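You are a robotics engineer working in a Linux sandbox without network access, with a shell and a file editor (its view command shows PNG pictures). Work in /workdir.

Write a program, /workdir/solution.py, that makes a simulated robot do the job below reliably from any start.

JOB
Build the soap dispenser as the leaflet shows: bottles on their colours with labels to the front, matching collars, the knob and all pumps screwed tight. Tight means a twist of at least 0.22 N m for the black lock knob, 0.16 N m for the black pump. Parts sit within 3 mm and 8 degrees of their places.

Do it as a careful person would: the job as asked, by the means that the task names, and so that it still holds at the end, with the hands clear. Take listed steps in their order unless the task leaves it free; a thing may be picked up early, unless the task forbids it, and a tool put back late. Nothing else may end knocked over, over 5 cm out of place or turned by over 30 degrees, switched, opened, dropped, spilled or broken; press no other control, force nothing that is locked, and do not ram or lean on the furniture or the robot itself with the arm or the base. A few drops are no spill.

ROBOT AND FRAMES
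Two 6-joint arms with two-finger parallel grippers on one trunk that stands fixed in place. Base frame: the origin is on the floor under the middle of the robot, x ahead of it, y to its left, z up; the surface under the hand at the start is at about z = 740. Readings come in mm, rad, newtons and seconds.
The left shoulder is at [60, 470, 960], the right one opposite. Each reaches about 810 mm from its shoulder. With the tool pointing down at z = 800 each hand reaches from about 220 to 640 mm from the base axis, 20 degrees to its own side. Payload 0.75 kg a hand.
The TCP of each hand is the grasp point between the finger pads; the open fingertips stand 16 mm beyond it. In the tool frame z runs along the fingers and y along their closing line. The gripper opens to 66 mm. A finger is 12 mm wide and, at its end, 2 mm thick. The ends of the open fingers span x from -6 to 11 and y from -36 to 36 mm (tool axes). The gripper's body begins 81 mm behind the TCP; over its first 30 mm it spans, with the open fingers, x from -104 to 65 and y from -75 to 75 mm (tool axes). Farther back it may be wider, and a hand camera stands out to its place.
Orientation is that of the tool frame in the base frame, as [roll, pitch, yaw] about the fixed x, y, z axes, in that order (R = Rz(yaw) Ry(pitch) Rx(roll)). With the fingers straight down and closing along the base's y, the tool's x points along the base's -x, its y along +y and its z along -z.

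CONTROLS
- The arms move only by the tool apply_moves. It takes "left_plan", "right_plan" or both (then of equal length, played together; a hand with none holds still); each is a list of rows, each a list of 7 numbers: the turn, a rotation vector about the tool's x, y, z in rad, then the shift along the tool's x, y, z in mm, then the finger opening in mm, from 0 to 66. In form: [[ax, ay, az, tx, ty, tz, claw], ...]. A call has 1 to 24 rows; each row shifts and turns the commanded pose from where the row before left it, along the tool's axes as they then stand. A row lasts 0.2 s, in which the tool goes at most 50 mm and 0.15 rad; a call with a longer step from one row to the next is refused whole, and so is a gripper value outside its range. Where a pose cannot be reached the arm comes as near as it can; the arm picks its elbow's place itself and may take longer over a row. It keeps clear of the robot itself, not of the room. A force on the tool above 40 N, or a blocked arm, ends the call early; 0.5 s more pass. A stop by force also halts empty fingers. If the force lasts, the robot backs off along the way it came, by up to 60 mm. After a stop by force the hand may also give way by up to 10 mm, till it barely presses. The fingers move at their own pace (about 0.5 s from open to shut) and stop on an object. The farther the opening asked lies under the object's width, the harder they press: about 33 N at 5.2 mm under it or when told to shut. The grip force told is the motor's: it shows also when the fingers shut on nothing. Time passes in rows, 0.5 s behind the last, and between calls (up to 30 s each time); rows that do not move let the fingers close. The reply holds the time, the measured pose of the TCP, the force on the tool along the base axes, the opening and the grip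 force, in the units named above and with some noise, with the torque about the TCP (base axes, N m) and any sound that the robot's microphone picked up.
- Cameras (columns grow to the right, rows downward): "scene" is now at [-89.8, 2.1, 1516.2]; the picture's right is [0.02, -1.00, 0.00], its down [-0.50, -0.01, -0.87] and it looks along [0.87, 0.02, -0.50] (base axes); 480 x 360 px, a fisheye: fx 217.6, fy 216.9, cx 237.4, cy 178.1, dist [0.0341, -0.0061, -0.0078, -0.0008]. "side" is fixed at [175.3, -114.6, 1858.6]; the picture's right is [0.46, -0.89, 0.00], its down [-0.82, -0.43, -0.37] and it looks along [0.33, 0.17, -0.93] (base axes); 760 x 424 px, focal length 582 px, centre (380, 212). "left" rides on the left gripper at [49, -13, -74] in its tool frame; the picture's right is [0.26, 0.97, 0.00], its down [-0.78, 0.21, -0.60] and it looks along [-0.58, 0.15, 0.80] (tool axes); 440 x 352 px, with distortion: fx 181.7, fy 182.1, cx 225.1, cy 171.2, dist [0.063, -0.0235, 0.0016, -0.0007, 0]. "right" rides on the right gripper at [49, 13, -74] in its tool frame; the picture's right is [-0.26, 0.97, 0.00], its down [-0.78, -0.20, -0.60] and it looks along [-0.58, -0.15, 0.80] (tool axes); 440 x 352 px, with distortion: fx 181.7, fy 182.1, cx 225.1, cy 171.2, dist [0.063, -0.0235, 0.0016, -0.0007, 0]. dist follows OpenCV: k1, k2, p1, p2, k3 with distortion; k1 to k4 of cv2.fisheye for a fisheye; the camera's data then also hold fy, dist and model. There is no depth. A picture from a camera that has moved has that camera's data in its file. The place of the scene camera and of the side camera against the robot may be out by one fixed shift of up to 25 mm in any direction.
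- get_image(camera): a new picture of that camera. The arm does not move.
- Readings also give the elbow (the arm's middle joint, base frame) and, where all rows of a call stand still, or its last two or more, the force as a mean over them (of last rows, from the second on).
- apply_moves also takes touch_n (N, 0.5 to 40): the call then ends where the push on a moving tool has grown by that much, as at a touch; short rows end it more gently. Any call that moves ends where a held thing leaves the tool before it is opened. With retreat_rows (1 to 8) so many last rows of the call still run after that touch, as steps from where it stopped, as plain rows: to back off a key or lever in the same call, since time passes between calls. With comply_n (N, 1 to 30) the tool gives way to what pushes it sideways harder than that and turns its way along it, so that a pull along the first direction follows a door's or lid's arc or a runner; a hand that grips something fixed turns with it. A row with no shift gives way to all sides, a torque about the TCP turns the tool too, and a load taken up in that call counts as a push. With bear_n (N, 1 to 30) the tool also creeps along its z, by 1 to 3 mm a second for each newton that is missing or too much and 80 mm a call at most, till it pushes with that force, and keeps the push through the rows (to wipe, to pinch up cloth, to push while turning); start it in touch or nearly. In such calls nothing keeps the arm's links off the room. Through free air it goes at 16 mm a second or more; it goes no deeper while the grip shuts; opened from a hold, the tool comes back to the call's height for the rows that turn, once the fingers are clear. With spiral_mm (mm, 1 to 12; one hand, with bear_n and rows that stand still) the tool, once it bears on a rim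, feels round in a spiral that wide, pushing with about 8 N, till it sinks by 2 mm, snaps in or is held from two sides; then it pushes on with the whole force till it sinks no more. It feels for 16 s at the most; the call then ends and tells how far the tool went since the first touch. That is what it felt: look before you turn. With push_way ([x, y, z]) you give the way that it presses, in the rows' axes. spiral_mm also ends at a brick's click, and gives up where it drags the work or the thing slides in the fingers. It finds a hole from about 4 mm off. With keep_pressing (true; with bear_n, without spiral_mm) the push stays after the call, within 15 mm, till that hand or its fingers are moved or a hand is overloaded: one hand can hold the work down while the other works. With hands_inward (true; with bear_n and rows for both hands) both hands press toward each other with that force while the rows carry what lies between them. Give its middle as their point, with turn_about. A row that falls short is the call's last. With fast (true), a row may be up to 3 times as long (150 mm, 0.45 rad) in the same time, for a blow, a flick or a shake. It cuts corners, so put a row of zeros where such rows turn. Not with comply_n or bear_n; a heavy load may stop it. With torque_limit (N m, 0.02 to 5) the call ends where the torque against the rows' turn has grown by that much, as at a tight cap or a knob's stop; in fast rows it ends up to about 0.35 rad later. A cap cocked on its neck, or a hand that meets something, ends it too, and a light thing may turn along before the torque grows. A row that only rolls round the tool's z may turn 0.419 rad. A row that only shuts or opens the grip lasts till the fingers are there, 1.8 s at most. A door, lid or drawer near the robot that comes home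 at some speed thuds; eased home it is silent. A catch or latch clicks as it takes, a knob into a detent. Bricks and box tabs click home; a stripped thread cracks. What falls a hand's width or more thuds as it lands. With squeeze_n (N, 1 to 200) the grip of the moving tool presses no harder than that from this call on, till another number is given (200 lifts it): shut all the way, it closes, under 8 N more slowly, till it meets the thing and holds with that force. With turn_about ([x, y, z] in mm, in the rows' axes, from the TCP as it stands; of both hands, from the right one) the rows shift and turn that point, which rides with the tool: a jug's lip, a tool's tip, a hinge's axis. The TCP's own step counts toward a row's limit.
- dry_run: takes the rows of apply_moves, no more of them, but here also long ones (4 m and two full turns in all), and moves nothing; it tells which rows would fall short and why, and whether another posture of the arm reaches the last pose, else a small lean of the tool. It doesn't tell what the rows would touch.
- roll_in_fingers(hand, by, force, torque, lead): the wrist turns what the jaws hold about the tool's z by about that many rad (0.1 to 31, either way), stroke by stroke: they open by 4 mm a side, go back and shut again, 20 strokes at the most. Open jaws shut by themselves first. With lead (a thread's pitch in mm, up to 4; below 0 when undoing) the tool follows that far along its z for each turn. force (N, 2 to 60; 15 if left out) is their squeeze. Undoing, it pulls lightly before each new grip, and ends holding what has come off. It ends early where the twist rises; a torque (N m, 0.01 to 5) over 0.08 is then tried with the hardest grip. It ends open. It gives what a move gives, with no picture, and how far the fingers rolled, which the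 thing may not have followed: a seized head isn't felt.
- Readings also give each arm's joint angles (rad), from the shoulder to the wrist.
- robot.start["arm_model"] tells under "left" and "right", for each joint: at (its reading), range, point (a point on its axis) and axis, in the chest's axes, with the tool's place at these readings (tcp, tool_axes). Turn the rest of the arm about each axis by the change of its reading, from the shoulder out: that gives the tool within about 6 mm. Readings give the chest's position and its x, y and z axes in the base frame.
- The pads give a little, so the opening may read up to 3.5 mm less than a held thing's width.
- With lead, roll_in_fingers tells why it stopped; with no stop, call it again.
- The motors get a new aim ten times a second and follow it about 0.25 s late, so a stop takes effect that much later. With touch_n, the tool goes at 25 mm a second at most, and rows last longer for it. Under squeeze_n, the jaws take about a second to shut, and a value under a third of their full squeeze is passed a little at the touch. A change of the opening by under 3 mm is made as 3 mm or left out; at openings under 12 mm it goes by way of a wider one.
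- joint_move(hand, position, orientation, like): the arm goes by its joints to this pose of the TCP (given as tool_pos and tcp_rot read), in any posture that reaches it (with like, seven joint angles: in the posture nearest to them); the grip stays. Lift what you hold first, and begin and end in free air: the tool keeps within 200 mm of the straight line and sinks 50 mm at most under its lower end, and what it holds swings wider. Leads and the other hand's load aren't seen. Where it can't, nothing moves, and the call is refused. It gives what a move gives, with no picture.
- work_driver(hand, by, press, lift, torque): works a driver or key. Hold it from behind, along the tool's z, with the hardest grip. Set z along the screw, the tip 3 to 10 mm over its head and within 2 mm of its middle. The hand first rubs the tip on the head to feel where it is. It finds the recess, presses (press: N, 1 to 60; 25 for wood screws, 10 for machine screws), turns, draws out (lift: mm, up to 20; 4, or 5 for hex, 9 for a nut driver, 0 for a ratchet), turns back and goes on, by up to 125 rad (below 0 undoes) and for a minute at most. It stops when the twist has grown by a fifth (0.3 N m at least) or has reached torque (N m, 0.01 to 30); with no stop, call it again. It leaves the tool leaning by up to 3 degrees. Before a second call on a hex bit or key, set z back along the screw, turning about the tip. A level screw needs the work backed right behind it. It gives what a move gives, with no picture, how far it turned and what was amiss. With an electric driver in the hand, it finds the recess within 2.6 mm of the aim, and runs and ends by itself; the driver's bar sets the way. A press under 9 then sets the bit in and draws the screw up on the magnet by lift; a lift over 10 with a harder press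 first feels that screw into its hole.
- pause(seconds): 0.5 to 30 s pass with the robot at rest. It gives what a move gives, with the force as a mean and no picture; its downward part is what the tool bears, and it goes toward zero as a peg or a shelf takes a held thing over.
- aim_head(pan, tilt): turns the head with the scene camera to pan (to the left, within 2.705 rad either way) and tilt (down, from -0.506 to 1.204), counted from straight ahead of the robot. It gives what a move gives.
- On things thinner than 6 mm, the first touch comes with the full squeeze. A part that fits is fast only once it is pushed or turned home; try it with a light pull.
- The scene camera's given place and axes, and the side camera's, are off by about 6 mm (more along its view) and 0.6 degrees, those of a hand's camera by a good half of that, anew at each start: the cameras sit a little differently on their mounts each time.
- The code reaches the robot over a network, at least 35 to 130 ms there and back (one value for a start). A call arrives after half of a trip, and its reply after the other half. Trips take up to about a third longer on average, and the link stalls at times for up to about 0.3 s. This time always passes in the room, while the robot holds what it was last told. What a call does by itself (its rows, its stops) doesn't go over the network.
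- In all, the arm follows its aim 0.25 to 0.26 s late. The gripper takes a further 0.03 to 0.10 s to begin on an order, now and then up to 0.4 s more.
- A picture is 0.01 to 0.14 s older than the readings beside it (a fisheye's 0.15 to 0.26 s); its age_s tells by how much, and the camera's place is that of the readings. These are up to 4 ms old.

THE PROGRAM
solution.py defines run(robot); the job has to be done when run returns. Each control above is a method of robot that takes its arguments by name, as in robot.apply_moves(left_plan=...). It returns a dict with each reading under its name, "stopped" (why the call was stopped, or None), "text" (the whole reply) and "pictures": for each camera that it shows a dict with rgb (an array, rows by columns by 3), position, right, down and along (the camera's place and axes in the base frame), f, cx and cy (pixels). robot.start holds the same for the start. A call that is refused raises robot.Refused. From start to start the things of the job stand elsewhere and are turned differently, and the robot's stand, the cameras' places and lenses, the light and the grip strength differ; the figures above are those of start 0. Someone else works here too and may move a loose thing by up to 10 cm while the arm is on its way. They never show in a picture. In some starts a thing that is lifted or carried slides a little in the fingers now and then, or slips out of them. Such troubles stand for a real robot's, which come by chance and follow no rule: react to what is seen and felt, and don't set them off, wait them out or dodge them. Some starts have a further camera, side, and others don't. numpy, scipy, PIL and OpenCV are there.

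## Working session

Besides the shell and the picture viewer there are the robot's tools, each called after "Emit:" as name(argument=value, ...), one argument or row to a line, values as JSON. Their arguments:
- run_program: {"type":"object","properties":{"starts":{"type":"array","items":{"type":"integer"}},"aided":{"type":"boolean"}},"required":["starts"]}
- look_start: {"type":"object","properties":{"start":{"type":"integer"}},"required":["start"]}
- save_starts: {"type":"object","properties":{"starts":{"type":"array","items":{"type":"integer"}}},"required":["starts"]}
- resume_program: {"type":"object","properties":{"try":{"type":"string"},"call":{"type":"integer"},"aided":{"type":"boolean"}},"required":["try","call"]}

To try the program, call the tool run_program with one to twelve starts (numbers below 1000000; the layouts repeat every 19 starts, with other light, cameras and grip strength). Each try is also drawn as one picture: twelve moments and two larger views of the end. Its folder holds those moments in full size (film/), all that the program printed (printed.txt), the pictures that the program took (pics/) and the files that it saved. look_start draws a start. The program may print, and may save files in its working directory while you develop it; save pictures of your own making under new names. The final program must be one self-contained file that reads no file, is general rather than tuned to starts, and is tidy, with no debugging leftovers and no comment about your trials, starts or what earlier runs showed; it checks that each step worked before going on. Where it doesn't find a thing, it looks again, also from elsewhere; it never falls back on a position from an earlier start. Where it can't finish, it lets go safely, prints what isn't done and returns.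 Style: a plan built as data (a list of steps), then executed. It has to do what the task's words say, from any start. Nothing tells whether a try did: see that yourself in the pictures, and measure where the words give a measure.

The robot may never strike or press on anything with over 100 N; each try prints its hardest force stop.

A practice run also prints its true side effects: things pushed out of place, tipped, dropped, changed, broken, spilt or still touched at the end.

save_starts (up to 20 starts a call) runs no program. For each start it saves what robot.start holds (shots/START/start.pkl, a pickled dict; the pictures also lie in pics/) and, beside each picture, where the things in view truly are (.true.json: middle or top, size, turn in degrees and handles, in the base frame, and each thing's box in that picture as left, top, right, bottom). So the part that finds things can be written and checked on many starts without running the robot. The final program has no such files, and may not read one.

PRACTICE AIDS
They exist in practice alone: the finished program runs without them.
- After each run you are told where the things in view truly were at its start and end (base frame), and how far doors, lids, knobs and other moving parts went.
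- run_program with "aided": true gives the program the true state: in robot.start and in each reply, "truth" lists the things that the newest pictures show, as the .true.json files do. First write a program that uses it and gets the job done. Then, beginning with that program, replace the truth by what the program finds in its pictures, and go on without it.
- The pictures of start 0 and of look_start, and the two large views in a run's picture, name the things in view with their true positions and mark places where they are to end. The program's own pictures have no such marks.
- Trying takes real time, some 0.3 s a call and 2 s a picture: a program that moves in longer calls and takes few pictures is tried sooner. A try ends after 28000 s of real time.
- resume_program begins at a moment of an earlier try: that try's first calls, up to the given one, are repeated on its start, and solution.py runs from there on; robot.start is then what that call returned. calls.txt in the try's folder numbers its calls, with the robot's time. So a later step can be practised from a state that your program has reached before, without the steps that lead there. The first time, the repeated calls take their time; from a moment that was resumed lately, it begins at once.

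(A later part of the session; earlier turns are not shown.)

View /tmp/m0.png

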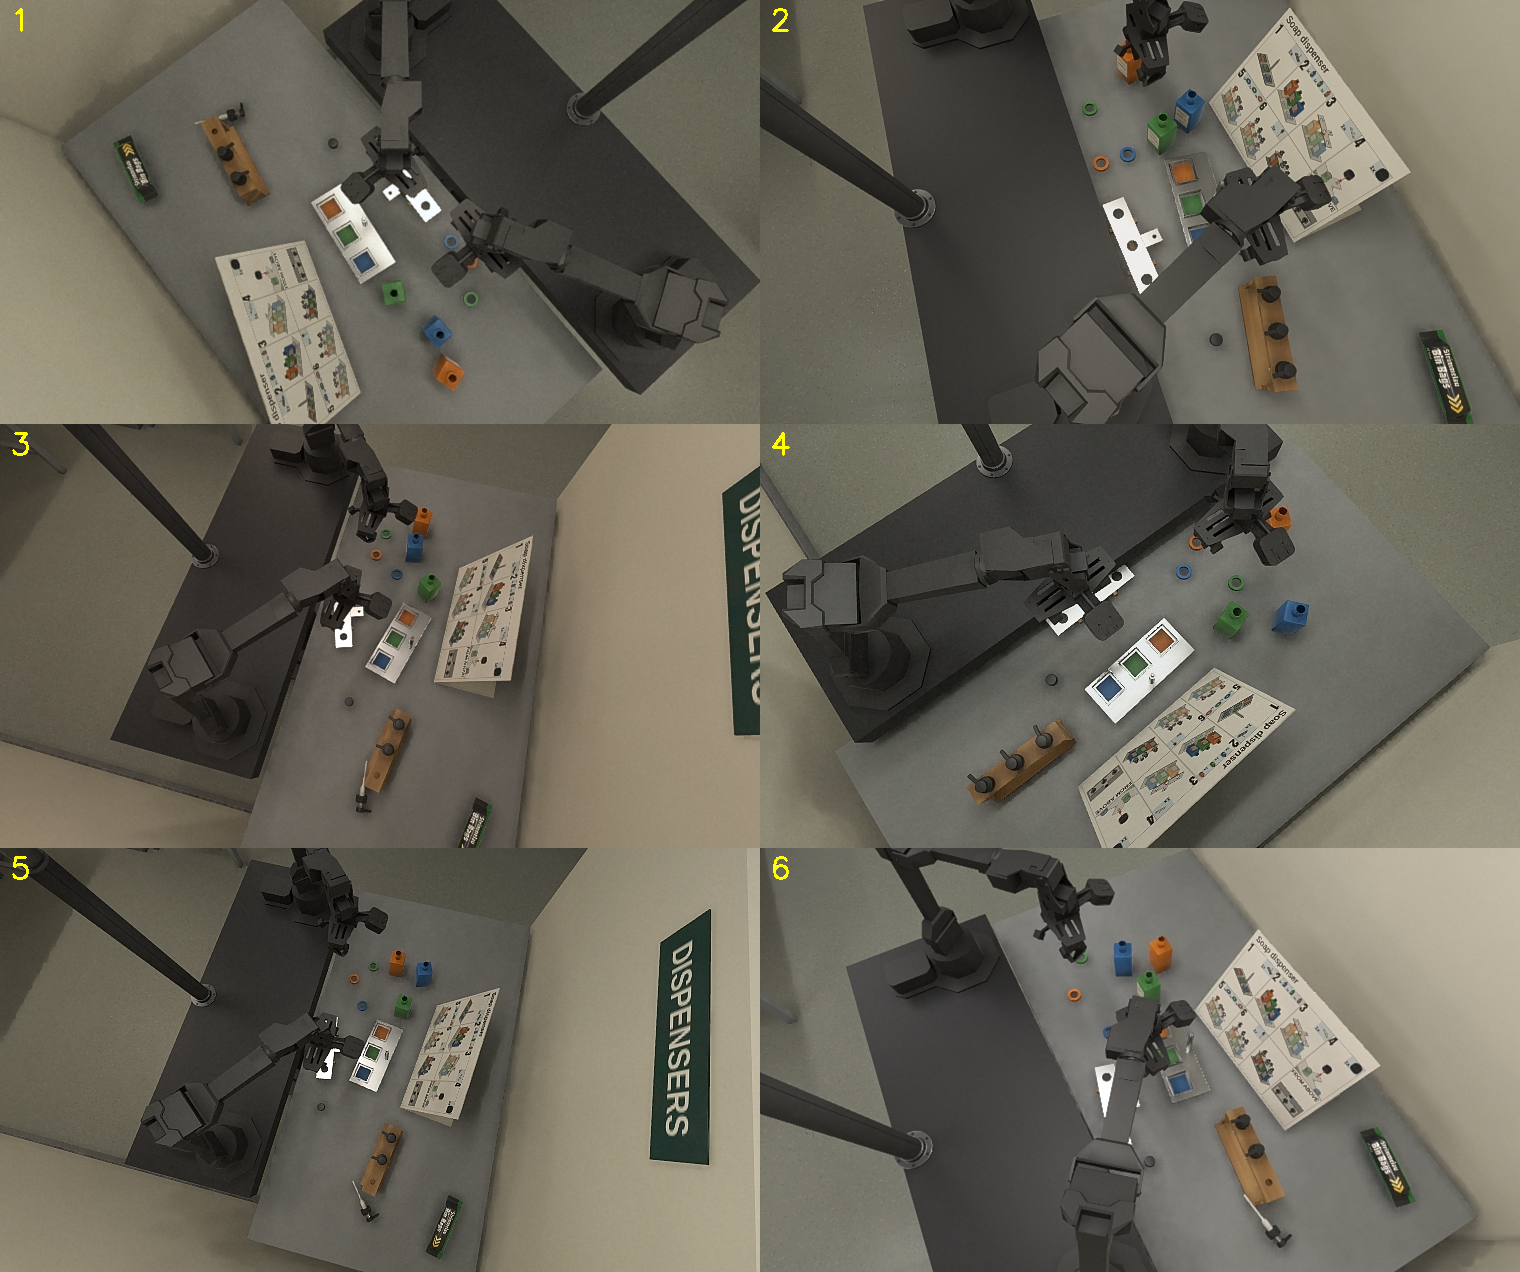

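```bash
cd /workdir; cat > /tmp/list2.py <<'E'
import json,glob,os,pickle
ab={'black lock knob':'K','black pump':'P','blue collar':'cb','green collar':'cg','orange collar':'co','blue shower gel bottle':'Bb','green conditioner bottle':'Bg','orange shampoo bottle':'Bo','dispenser stand':'S','lock plate':'L','oak pump rack':'R','leaflet':'Lf'}
for s in range(19):
    th={}
    for f in sorted(glob.glob(f'shots/{s}/pics/*.true.json')):
        for t in json.load(open(f))['things']:
            th[(t['name'],tuple(t['centre']))]=t
    o=[]
    for k in sorted(th):
        t=th[k]
        if t['name']=='oak plate rest': continue
        n=ab.get(t['name'],t['name'])
        o.append('%s(%d,%d%s%s)'%(n,t['centre'][0],t['centre'][1],'' if n[0] in 'cK' and n!='c' else ';%d'%t['yaw'],' LIE z%d'%t['centre'][2] if t['tilt'] else ''))
    st=pickle.load(open(f'shots/{s}/start.pkl','rb'))
    if s>=7: print(s,'side' in st,' '.join(o))
    #print(s,st['chest position'],st['left_tool_pos'],st['right_tool_pos'],st['scene']['position'])
E
python3 /tmp/list2.py; python3 - <<'E'
import pickle
for s in range(19):
    st=pickle.load(open(f'/workdir/shots/{s}/start.pkl','rb'))
    print(s,st['chest position'],st['left_tool_pos'],st['right_tool_pos'],st['scene']['position'],st['scene']['f'],st['left']['f'],st['right']['f'],st['head pan, tilt'])
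E
```

```text
7 False K(318,-236) P(417,-436;-104) P(452,-371;-112) P(487,-306;-128) cb(348,220) Bb(636,163;-47) S(481,-57;-95) cg(289,332) Bg(441,162;106) L(325,-2;-100) R(460,-375;-118) co(428,268) Bo(475,355;-65)
8 False K(342,-299) P(446,-397;-81) P(450,-470;-73) P(458,-276;-125 LIE z749) cb(356,132) Bb(460,270;-113) S(389,-99;-87) cg(340,280) Bg(448,175;-134) Lf(684,-1;-85) L(246,-94;-92) R(454,-395;-87) co(235,245) Bo(518,373;-111)
9 False K(321,-242) P(431,-280;-79) P(457,-350;-63) P(517,-503;-116 LIE z754) cb(292,168) Bb(427,280;103) S(409,-41;102) cg(319,256) Bg(523,189;-80) Lf(687,20;-94) L(228,-95;-95) R(465,-346;-69) co(218,134) Bo(374,398;-102)
10 False K(282,-233) P(405,-458;-86) P(417,-386;-94) P(431,-313;-110) cb(388,187) Bb(572,272;-5) S(435,-26;-87) cg(352,355) Bg(568,155;-125) Lf(653,-139;-81) L(280,-58;-85) R(426,-387;-100) co(472,208) Bo(573,369;-55)
11 False K(312,-342) P(463,-356;-86) P(481,-428;-70) P(502,-637;-115 LIE z754) cb(313,79) Bb(439,174;-85) S(479,-132;-84) cg(291,245) Bg(500,73;-72) Lf(730,-239;-95) L(279,-172;-77) R(489,-425;-76) co(343,166) Bo(421,267;-71)
12 False K(304,-136) P(531,-460;-131 LIE z754) P(603,-331;-111) P(637,-264;-127) cb(429,220) Bb(520,316;-41) S(490,-27;-91) cg(285,340) Bg(569,165;-122) L(324,52;-88) R(611,-334;-117) co(319,244) Bo(582,419;-86)
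13 False K(349,-299) P(454,-306;-88) P(469,-379;-72) P(485,-451;-64) cb(393,167) Bb(415,304;-74) S(501,-40;-102) cg(418,386) Bg(526,152;-102) Lf(711,-23;-91) L(313,-20;-87) R(478,-377;-78) co(255,201) Bo(577,282;-111)
14 False K(365,-245) P(474,-487;44 LIE z754) P(484,-347;-98) P(502,-275;-114) cb(414,228) Bb(597,318;-55) S(512,-39;-86) cg(310,282) Bg(541,214;-94) L(308,-11;-95) R(493,-348;-104) co(505,289) Bo(461,448;-89)
15 False K(375,-225) P(454,-432;-83) P(456,-505;-75) P(469,-313;-91 LIE z754) cb(342,110) Bb(419,211;-80) S(473,-81;88) cg(392,338) Bg(491,110;-86) L(261,-116;-81) co(262,185) Bo(545,308;-100)
16 False K(293,-241) P(497,-449;-84) P(507,-377;-92) P(518,-303;-108) cb(279,120) Bb(557,240;-81) S(473,-94;-104) cg(318,298) Bg(442,111;-118) L(293,-61;-95) R(516,-377;-98) co(327,215) Bo(544,340;-49)
17 False K(411,-156) P(502,-224;-95) P(508,-299;-79) P(536,-473;-114 LIE z754) cb(399,188) Bb(505,201;-85) S(538,-5;-96) cg(312,268) Bg(609,211;-110) L(368,20;-84) R(517,-297;-85) co(404,303) Bo(662,314;70)
18 False K(346,-210) P(573,-459;-103 LIE z754) P(610,-324;-103) P(634,-253;-119) cb(399,222) Bb(620,340;-65) S(519,-20;70) cg(472,340) Bg(496,233;-87) L(330,1;-90) R(618,-326;-109) co(299,193) Bo(554,443;-113)Traceback (most recent call last):
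  File "<stdin>", line 4, in <module>
KeyError: 'scene'
```

```bash
cd /workdir; python3 -c "
import cv2,numpy as np
rng=range(7,19)
ims=[cv2.imread(f'shots/{s}/pics/000_scene.png')[150:340,100:400] for s in rng]
ims=[cv2.putText(cv2.resize(i,None,fx=1.7,fy=1.7,interpolation=cv2.INTER_CUBIC),str(s),(10,30),0,1,(0,255,255),2) for i,s in zip(ims,rng)]
cv2.imwrite(f'/tmp/m.png',np.vstack([np.hstack(ims[i:i+3]) for i in (0,3,6,9)]))
"
```

```text
(no output)
```

View /tmp/m.png

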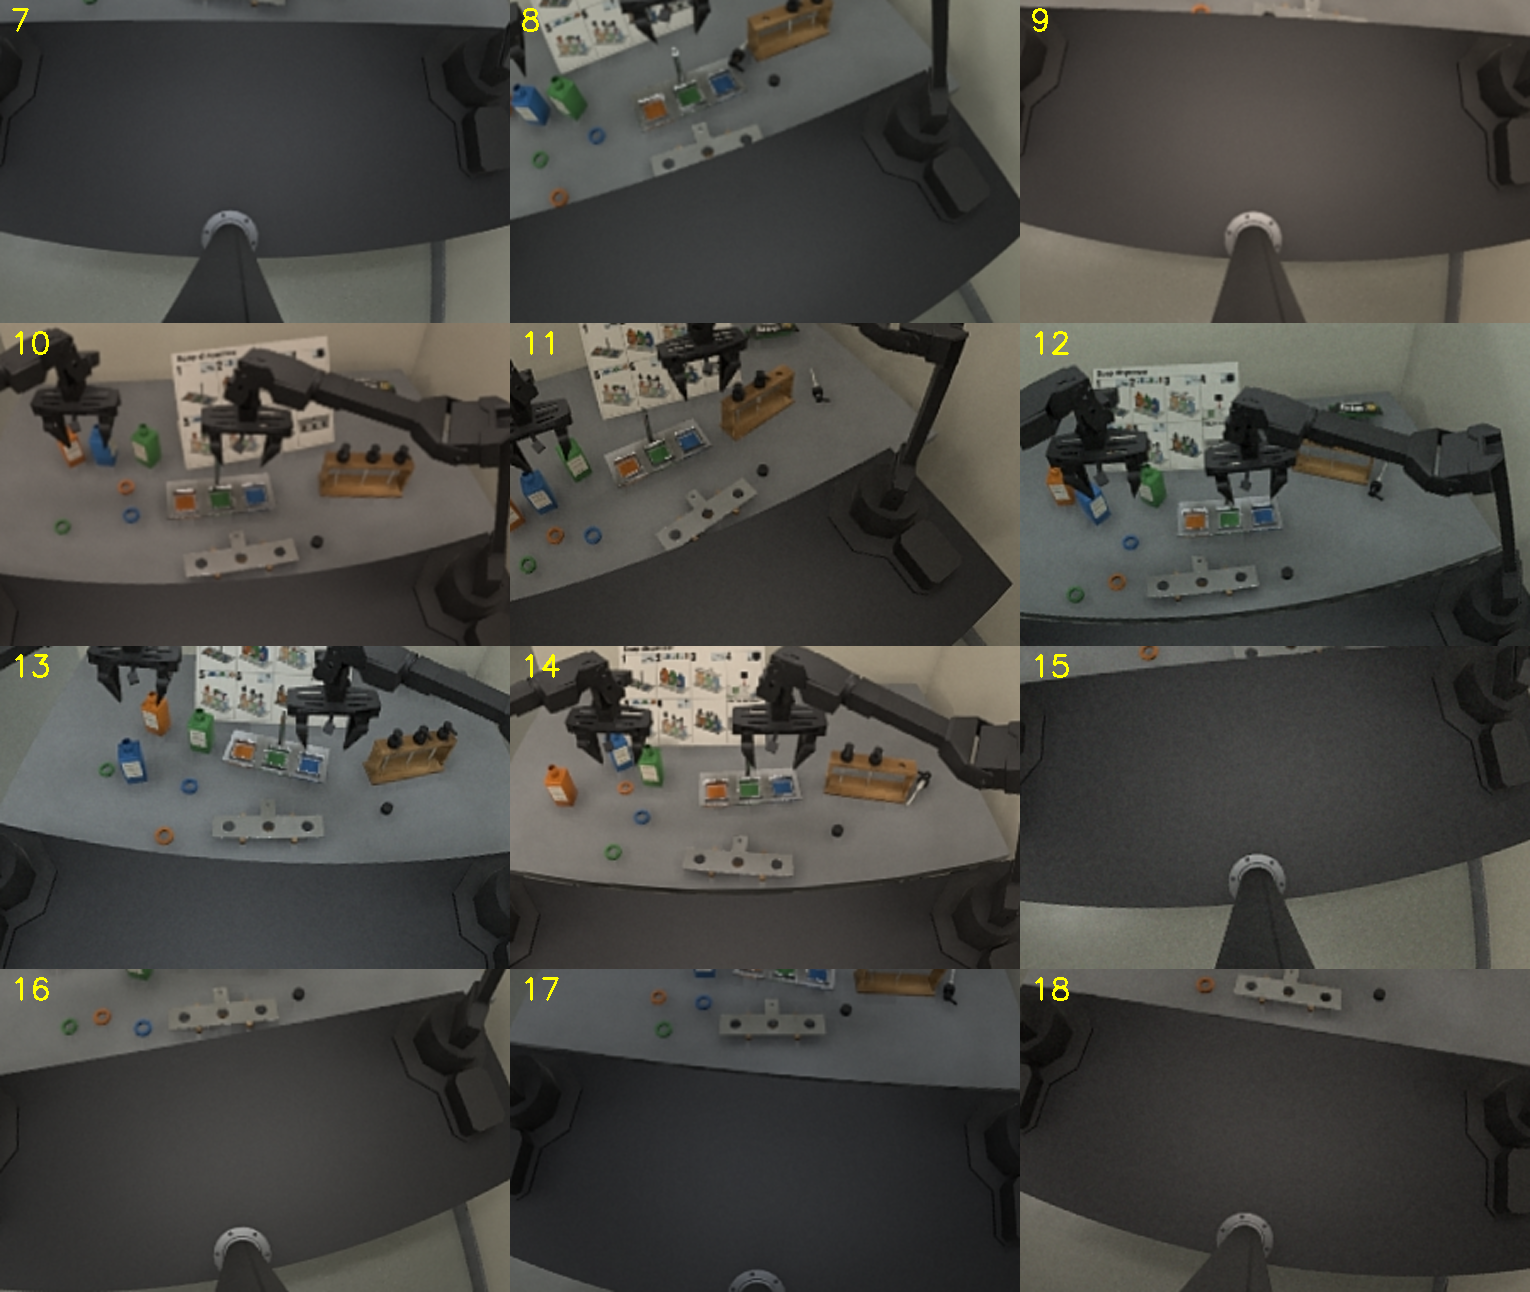

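```bash
mkdir -p /workdir/dev && cd /workdir && cat > dev/explib.py <<'E'
import numpy as np, pickle, time, os, sys
from scipy.spatial.transform import Rotation as Rot
np.set_printoptions(precision=2, suppress=True, linewidth=200)
def rpy(v): return Rot.from_euler('xyz', v).as_matrix()
def rz(a): return Rot.from_rotvec([0,0,a]).as_matrix()
def ry(a): return Rot.from_rotvec([0,a,0]).as_matrix()
def rx(a): return Rot.from_rotvec([a,0,0]).as_matrix()
DOWN=np.diag([-1.,1,-1])
class X:
    def __init__(s,robot):
        s.r=robot; s.last=robot.start; s.log=[]; s.truth={}
        s.cmd={h:s.pose(h) for h in('left','right')}; s.grip={h:s.last[h+'_grip_width'] for h in('left','right')}
        s.note('start',robot.start)
    def pose(s,h): return rpy(s.last[h+'_tcp_rot']),np.array(s.last[h+'_tool_pos'],float)
    def note(s,tag,r):
        if 'left_tool_pos' in r: s.last=r
        s.log.append((tag,r))
        for t in r.get('truth',[]) or []: s.truth.setdefault(t['name'],[]).append(t)
        return r
    def rows(s,h,R,p,step=40,astep=0.13):
        R0,p0=s.cmd[h]; rv=Rot.from_matrix(R0.T@R).as_rotvec()
        n=max(1,int(np.ceil(max(np.linalg.norm(p-p0)/step,np.linalg.norm(rv)/astep))))
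        rows=[];Rc=R0
        for i in range(n):
            rows.append(list(rv/n)+list(Rc.T@(p-p0)/n)+[s.grip[h]]); Rc=Rc@Rot.from_rotvec(rv/n).as_matrix()
        return [[float(v) for v in r] for r in rows]
    def go(s,h,R,p,step=40,verbose=True,**kw):
        p=np.array(p,float); rows=s.rows(h,R,p,step)
        for i in range(0,len(rows),24):
            r=s.note('move',s.r.apply_moves(**{h+'_plan':rows[i:i+24]},**kw))
            if r['stopped']: print('STOP',r['stopped']); break
        s.cmd[h]=(R,p); Rm,pm=s.pose(h)
        if verbose: print(h,'to',p,'err',pm-p,np.degrees(Rot.from_matrix(Rm@R.T).as_rotvec()),'F',r[h+'_wrist_force'],'q',r[h+'_joint angles'],'t',r['t'])
        return r
    def claw(s,h,w,**kw):
        s.grip[h]=w
        return s.note('claw',s.r.apply_moves(**{h+'_plan':[[0,0,0,0,0,0,w]]},**kw))
    def pic(s,c,tag='pic'):
        r=s.r.get_image(camera=c); s.log.append((tag,dict(r,_last={k:v for k,v in s.last.items() if k not in('pictures','text','arm_model')})))
        for t in r.get('truth',[]) or []: s.truth.setdefault(t['name'],[]).append(t)
        return r
    def save(s): pickle.dump(s.log,open('log.pkl','wb'))
E
cat > dev/e1.py <<'E'
def run(robot):
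    x=X(robot)
    print(os.getcwd(), os.path.exists('/workdir/dev/explib.py'), sys.version, os.cpu_count())
    print([k for k in dir(robot) if not k.startswith('_')])
    print(robot.start.keys())
    try:
        r=x.note('head',robot.aim_head(pan=0,tilt=0.95)); print(r['text'], r['pictures'].keys())
        r=x.pic('scene'); print(r['text'], r.keys())
        r=x.go('right',DOWN,[300,-330,1080]); print(r['text'], r['pictures'].keys())
        r=x.go('left',DOWN,[300,330,1080])
        x.pic('scene'); x.pic('left'); x.pic('right')
        T=lambda n:np.array(x.truth[n][-1]['centre'])
        S=T('dispenser stand')
        for R,d in [(DOWN,[0,0,960]),(DOWN,[-30,0,900]),(rz(0.8)@DOWN,[-20,-20,910]),(rz(1.5)@DOWN,[0,-60,910]),(rz(1.5)@ry(-0.4)@DOWN,[0,-110,850]),(ry(0.4)@DOWN,[20,0,950]),(DOWN,[-30,-80,830]),(DOWN,[-30,-80,930])]:
            x.go('right',R,[S[0]+d[0],S[1]+d[1],d[2]]); x.pic('right','stand')
        L=T('lock plate')
        for R,d in [(DOWN,[60,0,950]),(rz(1.5)@DOWN,[50,0,930]),(rz(1.5)@DOWN,[50,0,850]),(DOWN,[70,0,900])]:
            x.go('right',R,[L[0]+d[0],L[1]+d[1],d[2]]); x.pic('right','plate')
        K=T('black lock knob')
        for R,d in [(DOWN,[0,0,930]),(DOWN,[0,0,800])]:
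            x.go('right',R,[K[0]+d[0],K[1]+d[1],d[2]]); x.pic('right','knob')
        x.go('right',DOWN,[K[0],K[1],960])
        P=T('oak pump rack')
        for R,d in [(DOWN,[-10,0,960]),(DOWN,[-10,0,920]),(DOWN,[-60,0,920]),(DOWN,[-70,0,870]),(ry(-0.5)@DOWN,[-70,0,870]),(ry(-0.5)@DOWN,[-70,0,930]),(DOWN,[-70,0,1000])]:
            x.go('right',R,[P[0]+d[0],P[1]+d[1],d[2]]); x.pic('right','pump')
        B=T('green conditioner bottle')
        for R,d in [(DOWN,[0,0,1000]),(DOWN,[0,0,910]),(DOWN,[-70,0,910]),(DOWN,[-70,0,850]),(DOWN,[-70,0,950])]:
            x.go('left',R,[B[0]+d[0],B[1]+d[1],d[2]]); x.pic('left','bottle')
        C=T('blue collar')
        for R,d in [(DOWN,[0,0,950]),(DOWN,[0,0,800]),(DOWN,[0,0,1000])]:
            x.go('left',R,[C[0]+d[0],C[1]+d[1],d[2]]); x.pic('left','collar')
        for w in (50,30,15,0,66):
            r=x.claw('left',w); print(r['left_grip_width'],r['left_finger_force']); x.pic('left','claw')
    finally: x.save()
E
cat dev/explib.py dev/e1.py > solution.py
```

```text
(no output)
```

Emit:
run_program(
  starts=[10],
  aided=true,
)

```text
start 10: the program ran to its end; ended at 58 s after 76 calls; force stops 1, the hardest at 48 N; side effects: none; picture: runs/002_start10/film.png
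truly, at the start (base frame, mm): dispenser stand middle [435.0, -26.0, 804.0], turned -87.0 degrees; orange shampoo bottle middle [573.0, 369.0, 803.0], turned -55.0 degrees; green conditioner bottle middle [568.0, 155.0, 803.0], turned -125.0 degrees; blue shower gel bottle middle [572.0, 272.0, 803.0], turned -5.0 degrees; lock plate middle [280.0, -58.0, 756.0], turned -85.0 degrees; orange collar middle [472.0, 208.0, 744.0], turned -72.0 degrees; green collar middle [352.0, 355.0, 744.0], turned -80.0 degrees; blue collar middle [388.0, 187.0, 744.0], turned -18.0 degrees; black lock knob middle [282.0, -233.0, 749.0], turned -121.0 degrees; black pump middle [431.0, -313.0, 823.0], turned -110.0 degrees; black pump middle [417.0, -386.0, 823.0], turned -94.0 degrees; black pump middle [405.0, -458.0, 823.0], turned -86.0 degrees; oak plate rest middle [259.0, -60.0, 747.0], turned -85.0 degrees; leaflet middle [653.0, -139.0, 873.0], turned -81.0 degrees; oak pump rack middle [426.0, -387.0, 794.0], turned -100.0 degrees
truly, at the end (base frame, mm): dispenser stand middle [435.0, -26.0, 804.0], turned -87.0 degrees; orange shampoo bottle middle [573.0, 369.0, 803.0], turned -55.0 degrees; green conditioner bottle middle [568.0, 155.0, 803.0], turned -125.0 degrees; blue shower gel bottle middle [572.0, 272.0, 803.0], turned -5.0 degrees; lock plate middle [280.0, -58.0, 756.0], turned -85.0 degrees; orange collar middle [472.0, 208.0, 744.0], turned -72.0 degrees; green collar middle [352.0, 355.0, 744.0], turned -80.0 degrees; blue collar middle [388.0, 187.0, 744.0], turned -18.0 degrees; black lock knob middle [282.0, -233.0, 749.0], turned -121.0 degrees; black pump middle [454.0, -302.0, 823.0], turned -110.0 degrees; black pump middle [441.0, -375.0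, 823.0], turned -97.0 degrees; black pump middle [430.0, -448.0, 823.0], turned -85.0 degrees; oak pump rack middle [450.0, -376.0, 794.0], turned -99.0 degrees; leaflet middle [653.0, -139.0, 873.0], turned -81.0 degrees; roll of bin bags middle [799.0, -550.0, 766.0], turned -102.0 degrees
[2.8, 1.3, 0.4] q [0.44, 0.417, 0.0, 2.164, 0.412, 0.258, -0.353] t 31.4
right to [ 282. -233.  960.] err [ 85.9 -85.7 -45.4] [ 10.18 -15.63  22.84] F [-0.3, -0.1, -4.3] q [0.386, -0.098, 0.0, 2.232, 0.187, 0.717, -0.141] t 32.8
right to [ 443. -375.  960.] err [125.3 -17.2  -4.8] [ 10.31 -16.27  22.53] F [-7.3, -0.1, 0.0] q [0.07, 0.396, 0.0, 1.41, 0.239, 1.087, -0.41] t 34.6
right to [ 443. -375.  920.] err [137.3  -9.9  -0.2] [ 10.35 -16.43  22.6 ] F [1.3, 0.4, 2.2] q [0.084, 0.469, 0.0, 1.415, 0.248, 1.005, -0.421] t 35.4
right to [ 393. -375.  920.] err [143.7 -24.7 -30.6] [ 10.63 -15.14  22.62] F [8.8, 1.0, -1.6] q [0.058, 0.382, 0.0, 1.663, 0.283, 0.88, -0.499] t 36.4
right to [ 383. -375.  870.] err [157.5 -19.  -17.2] [ 10.42 -16.6   22.5 ] F [0.6, -0.2, 2.1] q [0.07, 0.442, 0.0, 1.709, 0.316, 0.75, -0.534] t 37.4
right to [ 383. -375.  870.] err [156.7 -14.7 -22.9] [ 10.98 -16.05  22.22] F [5.8, 0.9, 0.0] q [0.017, 0.377, 0.0, 2.086, 1.747, 0.377, -1.951] t 38.8
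right to [ 383. -375.  930.] err [141.1 -32.3 -31.3] [ 10.77 -16.08  22.16] F [5.5, 0.9, -3.5] q [-0.031, 0.208, 0.0, 2.119, 1.382, 0.407, -1.6] t 39.8
right to [ 383. -375. 1000.] err [121.4 -48.6 -28.2] [ 10.73 -16.78  22.5 ] F [-5.9, -0.5, -0.1] q [-0.002, 0.166, 0.0, 1.696, 0.274, 1.044, -0.51] t 41.2
left to [ 568.  155. 1000.] err [-38.2  26.7   7.8] [-0.03  0.29  0.21] F [-6.0, 2.6, -1.1] q [0.55, 0.902, 0.0, 0.298, 0.003, 1.946, 0.552] t 43.5
left to [568. 155. 910.] err [-39.4  27.5  -4.6] [0.72 1.49 0.31] F [14.7, -8.2, -0.6] q [0.548, 0.798, 0.0, 0.845, 0.003, 1.529, 0.553] t 44.8
left to [498. 155. 910.] err [-38.1  25.8  -1. ] [ 0.61  1.09 -0.1 ] F [9.4, -6.7, -0.5] q [0.625, 0.552, 0.0, 1.276, 0.003, 1.337, 0.621] t 45.8
left to [498. 155. 850.] err [-34.8  23.5  14.2] [-0.32 -0.17  0.09] F [0.8, -1.4, 1.8] q [0.625, 0.597, 0.0, 1.353, 0.003, 1.187, 0.625] t 46.8
left to [498. 155. 950.] err [-40.1  26.8  -5.1] [ 0.78  1.32 -0.04] F [1.1, -0.7, -4.5] q [0.625, 0.518, 0.0, 1.208, 0.003, 1.443, 0.625] t 48.0
left to [388. 187. 950.] err [-36.4  23.6   4.9] [0.38 0.57 0.09] F [4.9, -4.3, 0.9] q [0.726, 0.162, 0.0, 1.719, 0.002, 1.272, 0.726] t 49.2
left to [388. 187. 800.] err [-35.5  23.8  15.4] [-0.32 -0.4   0.2 ] F [1.3, -2.2, 2.6] q [0.724, 0.38, 0.0, 1.927, 0.002, 0.827, 0.726] t 50.6
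left to [ 388.  187. 1000.] err [-36.   25.4  -0.1] [0.61 0.92 0.09] F [0.9, -0.2, -3.1] q [0.723, 0.127, 0.0, 1.611, 0.002, 1.422, 0.723] t 52.2
50.1 0.0
30.0 0.0
15.0 0.0
0.0 17.7
65.7 0.0
```

```bash
cd /workdir; ls runs/002_start10 runs/002_start10/* | head -30; head -c 7000 runs/002_start10/printed.txt; head -20 runs/002_start10/calls.txt | cut -c1-200
```

```text
runs/002_start10/calls.txt
runs/002_start10/film.png
runs/002_start10/log.pkl
runs/002_start10/printed.txt
runs/002_start10/solution.py

runs/002_start10:
calls.txt
film
film.png
log.pkl
pics
printed.txt
solution.py

runs/002_start10/film:
00_0s.png
01_1s.png
02_5s.png
03_11s.png
04_17s.png
05_24s.png
06_35s.png
07_41s.png
08_47s.png
09_52s.png
10_58s.png
11_58s.png

runs/002_start10/pics:
/workdir/runs/002_start10 True 3.13.15 (main, Aug  5 2026, 12:25:43) [GCC 15.3.0] 2
['Refused', 'start']
dict_keys(['stopped', 'text', 't', 'left_tool_pos', 'left_tcp_rot', 'left_wrist_force', 'left_moment', 'left_grip_width', 'left_finger_force', 'left_joint angles', 'left_elbow', 'right_tool_pos', 'right_tcp_rot', 'right_wrist_force', 'right_moment', 'right_grip_width', 'right_finger_force', 'right_joint angles', 'right_elbow', 'chest position', 'chest axes', 'head pan, tilt', 'truth', 'pictures', 'arm_model'])
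t: 1.3
left_tool_pos: [359.6, 213.0, 1033.1]
left_tcp_rot: [3.131, -0.008, 3.14]
left_wrist_force: [-0.8, 1.5, -1.5]
left_moment: [-0.06, 0.01, -0.01]
left_grip_width: 66.0
left_finger_force: 0.0
left_joint angles: [0.71, 0.131, 0.0, 1.496, -0.002, 1.529, 0.707]
left_elbow: [133.9, 406.0, 1250.1]
right_tool_pos: [344.8, -69.6, 992.6]
right_tcp_rot: [-3.125, -0.012, -3.136]
right_wrist_force: [-2.9, -4.5, -2.0]
right_moment: [0.13, -0.12, -0.02]
right_grip_width: 66.0
right_finger_force: 0.1
right_joint angles: [0.953, 0.496, 0.0, 1.086, 0.0, 1.58, 0.946]
right_elbow: [172.8, -311.1, 1195.8]
chest position: [-0.0, -0.1, 960.2]
chest axes: [[1.0, 0.0, 0.0], [0.0, 1.0, 0.0], [0.0, 0.0, 1.0]]
head pan, tilt: [0.0, 0.949] dict_keys([])
taken dict_keys(['stopped', 'text', 'taken', 'truth', 'pictures'])
right to [ 300. -330. 1080.] err [3.8 0.2 2.5] [ 0.44 -0.   -0.09] F [4.5, 2.6, 2.6] q [0.517, -0.258, 0.0, 1.773, 0.007, 1.625, 0.518] t 3.3
t: 3.3
left_tool_pos: [359.7, 212.9, 1033.2]
left_tcp_rot: [3.131, -0.008, 3.138]
left_wrist_force: [-2.0, 1.7, -1.2]
left_moment: [-0.05, 0.02, -0.03]
left_grip_width: 66.0
left_finger_force: 0.1
left_joint angles: [0.71, 0.131, 0.0, 1.496, -0.002, 1.529, 0.707]
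left_elbow: [133.9, 406.0, 1250.1]
right_tool_pos: [303.8, -329.8, 1082.5]
right_tcp_rot: [3.134, 0.0, 3.14]
right_wrist_force: [4.5, 2.6, 2.6]
right_moment: [0.02, -0.13, -0.01]
right_grip_width: 66.0
right_finger_force: 0.1
right_joint angles: [0.517, -0.258, 0.0, 1.773, 0.007, 1.625, 0.518]
right_elbow: [43.0, -479.9, 1265.1]
right joints allow a turn about the tool's z of: [2.443, -3.491]
chest position: [-0.0, -0.1, 960.2]
chest axes: [[1.0, 0.0, 0.0], [0.0, 1.0, 0.0], [0.0, 0.0, 1.0]]
head pan, tilt: [0.0, 0.949] dict_keys([])
left to [ 300.  330. 1080.] err [ 0.2 -0.1  1.1] [-0.21 -0.17  0.21] F [3.8, -2.0, 1.7] q [0.527, -0.269, 0.0, 1.787, 0.002, 1.62, 0.531] t 4.6
right to [435. -26. 960.] err [ -4.  -10.3  11.2] [ 0.78 -0.4   0.09] F [-1.4, -1.8, 2.0] q [0.862, 1.002, 0.0, 0.232, 0.005, 1.894, 0.86] t 7.5
right to [405. -26. 900.] err [ -7.4 -13.4  -8.6] [-1.12  1.2   0.22] F [9.1, 11.0, -0.3] q [0.904, 0.792, 0.0, 0.902, 0.005, 1.477, 0.899] t 8.6
right to [415. -46. 910.] err [ -6.  -10.7  -6.1] [-0.68  0.78 -0.14] F [7.5, 9.8, -0.4] q [0.869, 0.742, 0.0, 0.953, 0.003, 1.464, 0.07] t 10.6
right to [435. -86. 910.] err [ -6.8 -11.8  -4.1] [-0.52  0.76 -0.26] F [7.7, 7.8, -1.4] q [0.791, 0.663, 0.0, 1.087, 0.003, 1.407, -0.707] t 12.4
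right to [ 435. -136.  850.] err [ -6.3 -13.3  -1.1] [-0.28  0.95  0.14] F [6.9, 5.5, -3.0] q [0.588, 0.476, 0.0, 1.681, 0.452, 0.801, -1.201] t 13.9
right to [455. -26. 950.] err [-11.9 -44.1 -29.1] [ 8.79 -8.87 21.33] F [0.8, 0.5, 0.1] q [0.74, 1.08, 0.0, 0.269, 0.202, 1.953, 0.401] t 16.7
right to [ 405. -106.  830.] err [ 32.7 -33.7 -46. ] [ 8.61 -8.19 21.28] F [-1.1, 0.0, -1.8] q [0.695, 0.641, 0.0, 1.599, 0.094, 0.71, 0.255] t 18.6
right to [ 405. -106.  930.] err [ 24.  -48.4 -48.7] [ 9.15 -9.13 21.59] F [3.1, 3.1, -3.3] q [0.681, 0.414, 0.0, 1.623, 0.084, 0.894, 0.257] t 19.8
right to [340. -58. 950.] err [ 10.  -78.6 -52. ] [ 8.94 -9.3  21.46] F [5.4, 5.3, 0.0] q [0.843, 0.257, 0.0, 1.808, 0.033, 0.855, 0.447] t 21.0
right to [330. -58. 930.] err [ 15.1 -79.4 -43.9] [  9.66 -10.26  21.22] F [-0.6, -0.2, 1.4] q [0.852, 0.255, 0.0, 1.861, 0.03, 0.784, -1.038] t 24.1
right to [330. -58. 850.] err [ 26.1 -67.6 -45.6] [ 9.2 -9.8 21.3] F [-2.8, -3.5, 1.4] q [0.852, 0.463, 0.0, 1.85, 0.035, 0.597, -1.049] t 25.1
right to [350. -58. 900.] err [ 12.  -68.6 -53. ] [ 8.59 -8.88 21.65] F [-0.4, 1.4, -4.1] q [0.838, 0.393, 0.0, 1.791, 0.037, 0.747, 0.435] t 28.2
right to [ 282. -233.  930.] err [ 81.2 -80.4 -81. ] [ 9.46 -9.39 21.35] F [4.4, 2.1, -2.6] q [0.403, 0.094, 0.0, 2.25, 0.216, 0.614, -0.136] t 29.8
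STOP stopped in row 4 (right hand): the force on the tool passed its limit at 48 N (the readings are from after the stop); the commanded pose is now the measured one
right to [ 282. -233.  800.] err [130.3 -49.  -32.1] [ 10.22 -16.78  23.19] F [2.8, 1.3, 0.4] q [0.44, 0.417, 0.0, 2.164, 0.412, 0.258, -0.353] t 31.4
right to [ 282. -233.  960.] err [ 85.9 -85.7 -45.4] [ 10.18 -15.63  22.84] F [-0.3, -0.1, -4.3] q [0.386, -0.098, 0.0, 2.232, 0.187, 0.717, -0.141] t 32.8
right to [ 443. -375.  960.] err [125.3 -17.2  -4.8] [ 10.31 -16.27  22.53] F [-7.3, -0.1, 0.0] q [0.07, 0.396, 0.0, 1.41, 0.239, 1.087, -0.41] t 34.6
right to [ 443. -375.  920.] err [137.3  -9.9  -0.2] [ 10.35 -16.43  22.6 ] F [1.3, 0.4, 2.2] q [0.084, 0.469, 0.0, 1.415, 0.248, 1.005, -0.421] t 35.4
right to [ 393. -375.  920.] err [143.7 -24.7 -30.6] [ 10.63 -15.14  22.62] F [8.8, 1.0, -1.6] q [0.058, 0.382, 0.0, 1.663, 0.283, 0.88, -0.499] t 36.4
right to [ 383. -375.  870.] err [157.5 -19.  -17.2] [ 10.42 -16.6   22.5 ] F [0.6, -0.2, 2.1] q [0.07, 0.442, 0.0, 1.709, 0.316, 0.75, -0.534] t 37.4
right to [ 383. -375.  870.] err [156.7 -14.7 -22.9] [ 10.98 -16.05  22.22] F [5.8, 0.9, 0.0] q [0.017, 0.377, 0.0, 2.086, 1.747, 0.377, -1.951] t 38.8
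right to [ 383. -375.  930.] err [141.1 -32.3 -31.3] [ 10.77 -16.08  22.16] F [5.5, 0.9, -3.5] q [-0.031, 0.208, 0.0, 2.119, 1.382, 0.407, -1.6] t 39.8
right to [ 383. -375. 1000.] err [121.4 -48.6 -28.2] [ 10.73 -16.78  22.5 ] F [-5.9, -0.5, -0.1] q [-0.002, 0.166, 0.0, 1.696, 0.274, 1.044, -0.51] t 41.2
left to [ 568.  155. 1000.] err [-38.2  26.7   7.8] [-0.03  0.29  0.21] F [-6.0, 2.6, -1.1] q [0.55, 0.902, 0.0, 0.298, 0.003, 1.946, 0.552] t 43.5
left to [568. 155. 910.] err [-39.4  27.5  -4.6] [0.72 1.49 0.31] F [14.7, -8.2, -0.6] q [0.548, 0.798, 0.0, 0.845, 0.003, 1.529, 0.553] t 44.8
left to [498. 155. 910.] err [-38.1  25.8  -1. ] [ 0.61  1.09 -0.1 ] F [9.4, -6.7, -0.5] q [0.625, 0.552, 0.0, 1.276, 0.003, 1.337, 0.621] t 45.8
left to [498. 155. 850.] err [-34.8  23.5  14.2] [-0.32 -0.17  0.09] F [0.8, -1.4, 1.8] q [0.625, 0.597, 0.0, 1.353, 0.003, 1.187, 0.625] t 46.8
left to [498. 155. 950.] err [-40.1  26.8  -5.1] [ 0.78  1.32 -0.04] F [1.1, -0.7, -4.5] q [0.625, 0.518, 0.0, 1.208, 0.003, 1.443, 0.625] t 48.0
left to [388. 187. 950.] err [-36.4  23.6   4.9] [0.38 0.57 0.09] F [4.9, -4.3, 0.9] q [0.726, 0.162, 0.0, 1.719, 0.002, 1.272, 0.726] t 49.2
left to [388. 187. 800.] err [-35.5  23.8  15.4] [-0.32 -0.4   0.2 ] F [1.3, -2.2, 2.6] q [0.724, 0.38, 0.0, 1.927, 0.002, 0.827, 0.726] t 50.6
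left to [ 388.  187. 1000.] err [-36.   25.4  -0.1] [0.61 0.92 0.09] F [0.9, -0.2, -3.1] q [0.723, 0.127, 0.0, 1.611, 0.001 1.3 s aim_head
2 1.3 s get_image
3 3.3 s apply_moves
4 4.6 s apply_moves
5 4.7 s get_image
6 4.7 s get_image
7 4.8 s get_image
8 7.5 s apply_moves
9 7.6 s get_image
10 8.6 s apply_moves
11 8.7 s get_image
12 10.6 s apply_moves
13 10.7 s get_image
14 12.4 s apply_moves
15 12.5 s get_image
16 13.9 s apply_moves
17 14.0 s get_image
18 16.7 s apply_moves
19 16.8 s get_image
20 18.6 s apply_moves
```

```bash
cd /workdir; ls runs/002_start10/pics | head; cat > dev/view.py <<'E'
import pickle,sys,cv2,numpy as np
def pics(run):
    log=pickle.load(open(f'/workdir/runs/{run}/log.pkl','rb')); out=[]
    for tag,r in log:
        for c,p in (r.get('pictures') or {}).items(): out.append((tag,c,p,r))
    return out
def sheet(ims,cols,path='/tmp/m.png',labels=None,scale=1):
    h=max(i.shape[0] for i in ims);w=max(i.shape[1] for i in ims);o=[]
    for k,i in enumerate(ims):
        c=np.zeros((h,w,3),np.uint8);c[:i.shape[0],:i.shape[1]]=i if i.ndim==3 else i[...,None]
        if scale!=1:c=cv2.resize(c,None,fx=scale,fy=scale,interpolation=cv2.INTER_CUBIC if scale>1 else cv2.INTER_AREA)
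        if labels: cv2.putText(c,str(labels[k]),(4,16),0,0.5,(255,255,0),1,cv2.LINE_AA)
        o.append(c)
    while len(o)%cols:o.append(np.zeros_like(o[0]))
    cv2.imwrite(path,np.vstack([np.hstack(o[i:i+cols]) for i in range(0,len(o),cols)])[...,::-1])
if __name__=='__main__':
    P=pics(sys.argv[1]); idx=eval(sys.argv[2]); cols=int(sys.argv[3]); sc=float(sys.argv[4]) if len(sys.argv)>4 else 1
    print(len(P))
    idx=[i for i in idx if i<len(P)]
    sheet([P[i][2]['rgb'] for i in idx],cols,labels=[f'{i} {P[i][0]}' for i in idx],scale=sc)
E
python3 dev/view.py 002_start10 "[5,6,7,8,9,10,11,12,30,31,35,39]" 4; python3 -c "
import pickle
log=pickle.load(open('runs/002_start10/log.pkl','rb'))
print([r['text'] for t,r in log if t=='move'][7][-700:])"
```

```text
000_left.json
000_left.png
000_right.json
000_right.png
000_scene.json
000_scene.png
000_side.json
000_side.png
002_scene.json
002_scene.png
42
 [0.525, -0.274, 0.0, 1.794, 0.003, 1.621, 0.529]
left_elbow: [39.0, 482.0, 1264.7]
right_tool_pos: [443.1, -70.1, 920.9]
right_tcp_rot: [3.018, -0.218, -2.73]
right_wrist_force: [0.8, 0.5, 0.1]
right_moment: [-0.14, 0.05, 0.01]
right_grip_width: 66.0
right_finger_force: 0.2
right_joint angles: [0.74, 1.08, 0.0, 0.269, 0.202, 1.953, 0.401]
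right_elbow: [275.9, -272.9, 1049.1]
right hand out of reach, approached as far as the arm can: row 10 (row 10: the arm is stretched; short by 6.0 mm and 0.052 rad)
right joints allow a turn about the tool's z of: [2.618, -3.491]
chest position: [-0.0, -0.1, 960.2]
chest axes: [[1.0, 0.0, 0.0], [0.0, 1.0, 0.0], [0.0, 0.0, 1.0]]
head pan, tilt: [0.0, 0.949]
```

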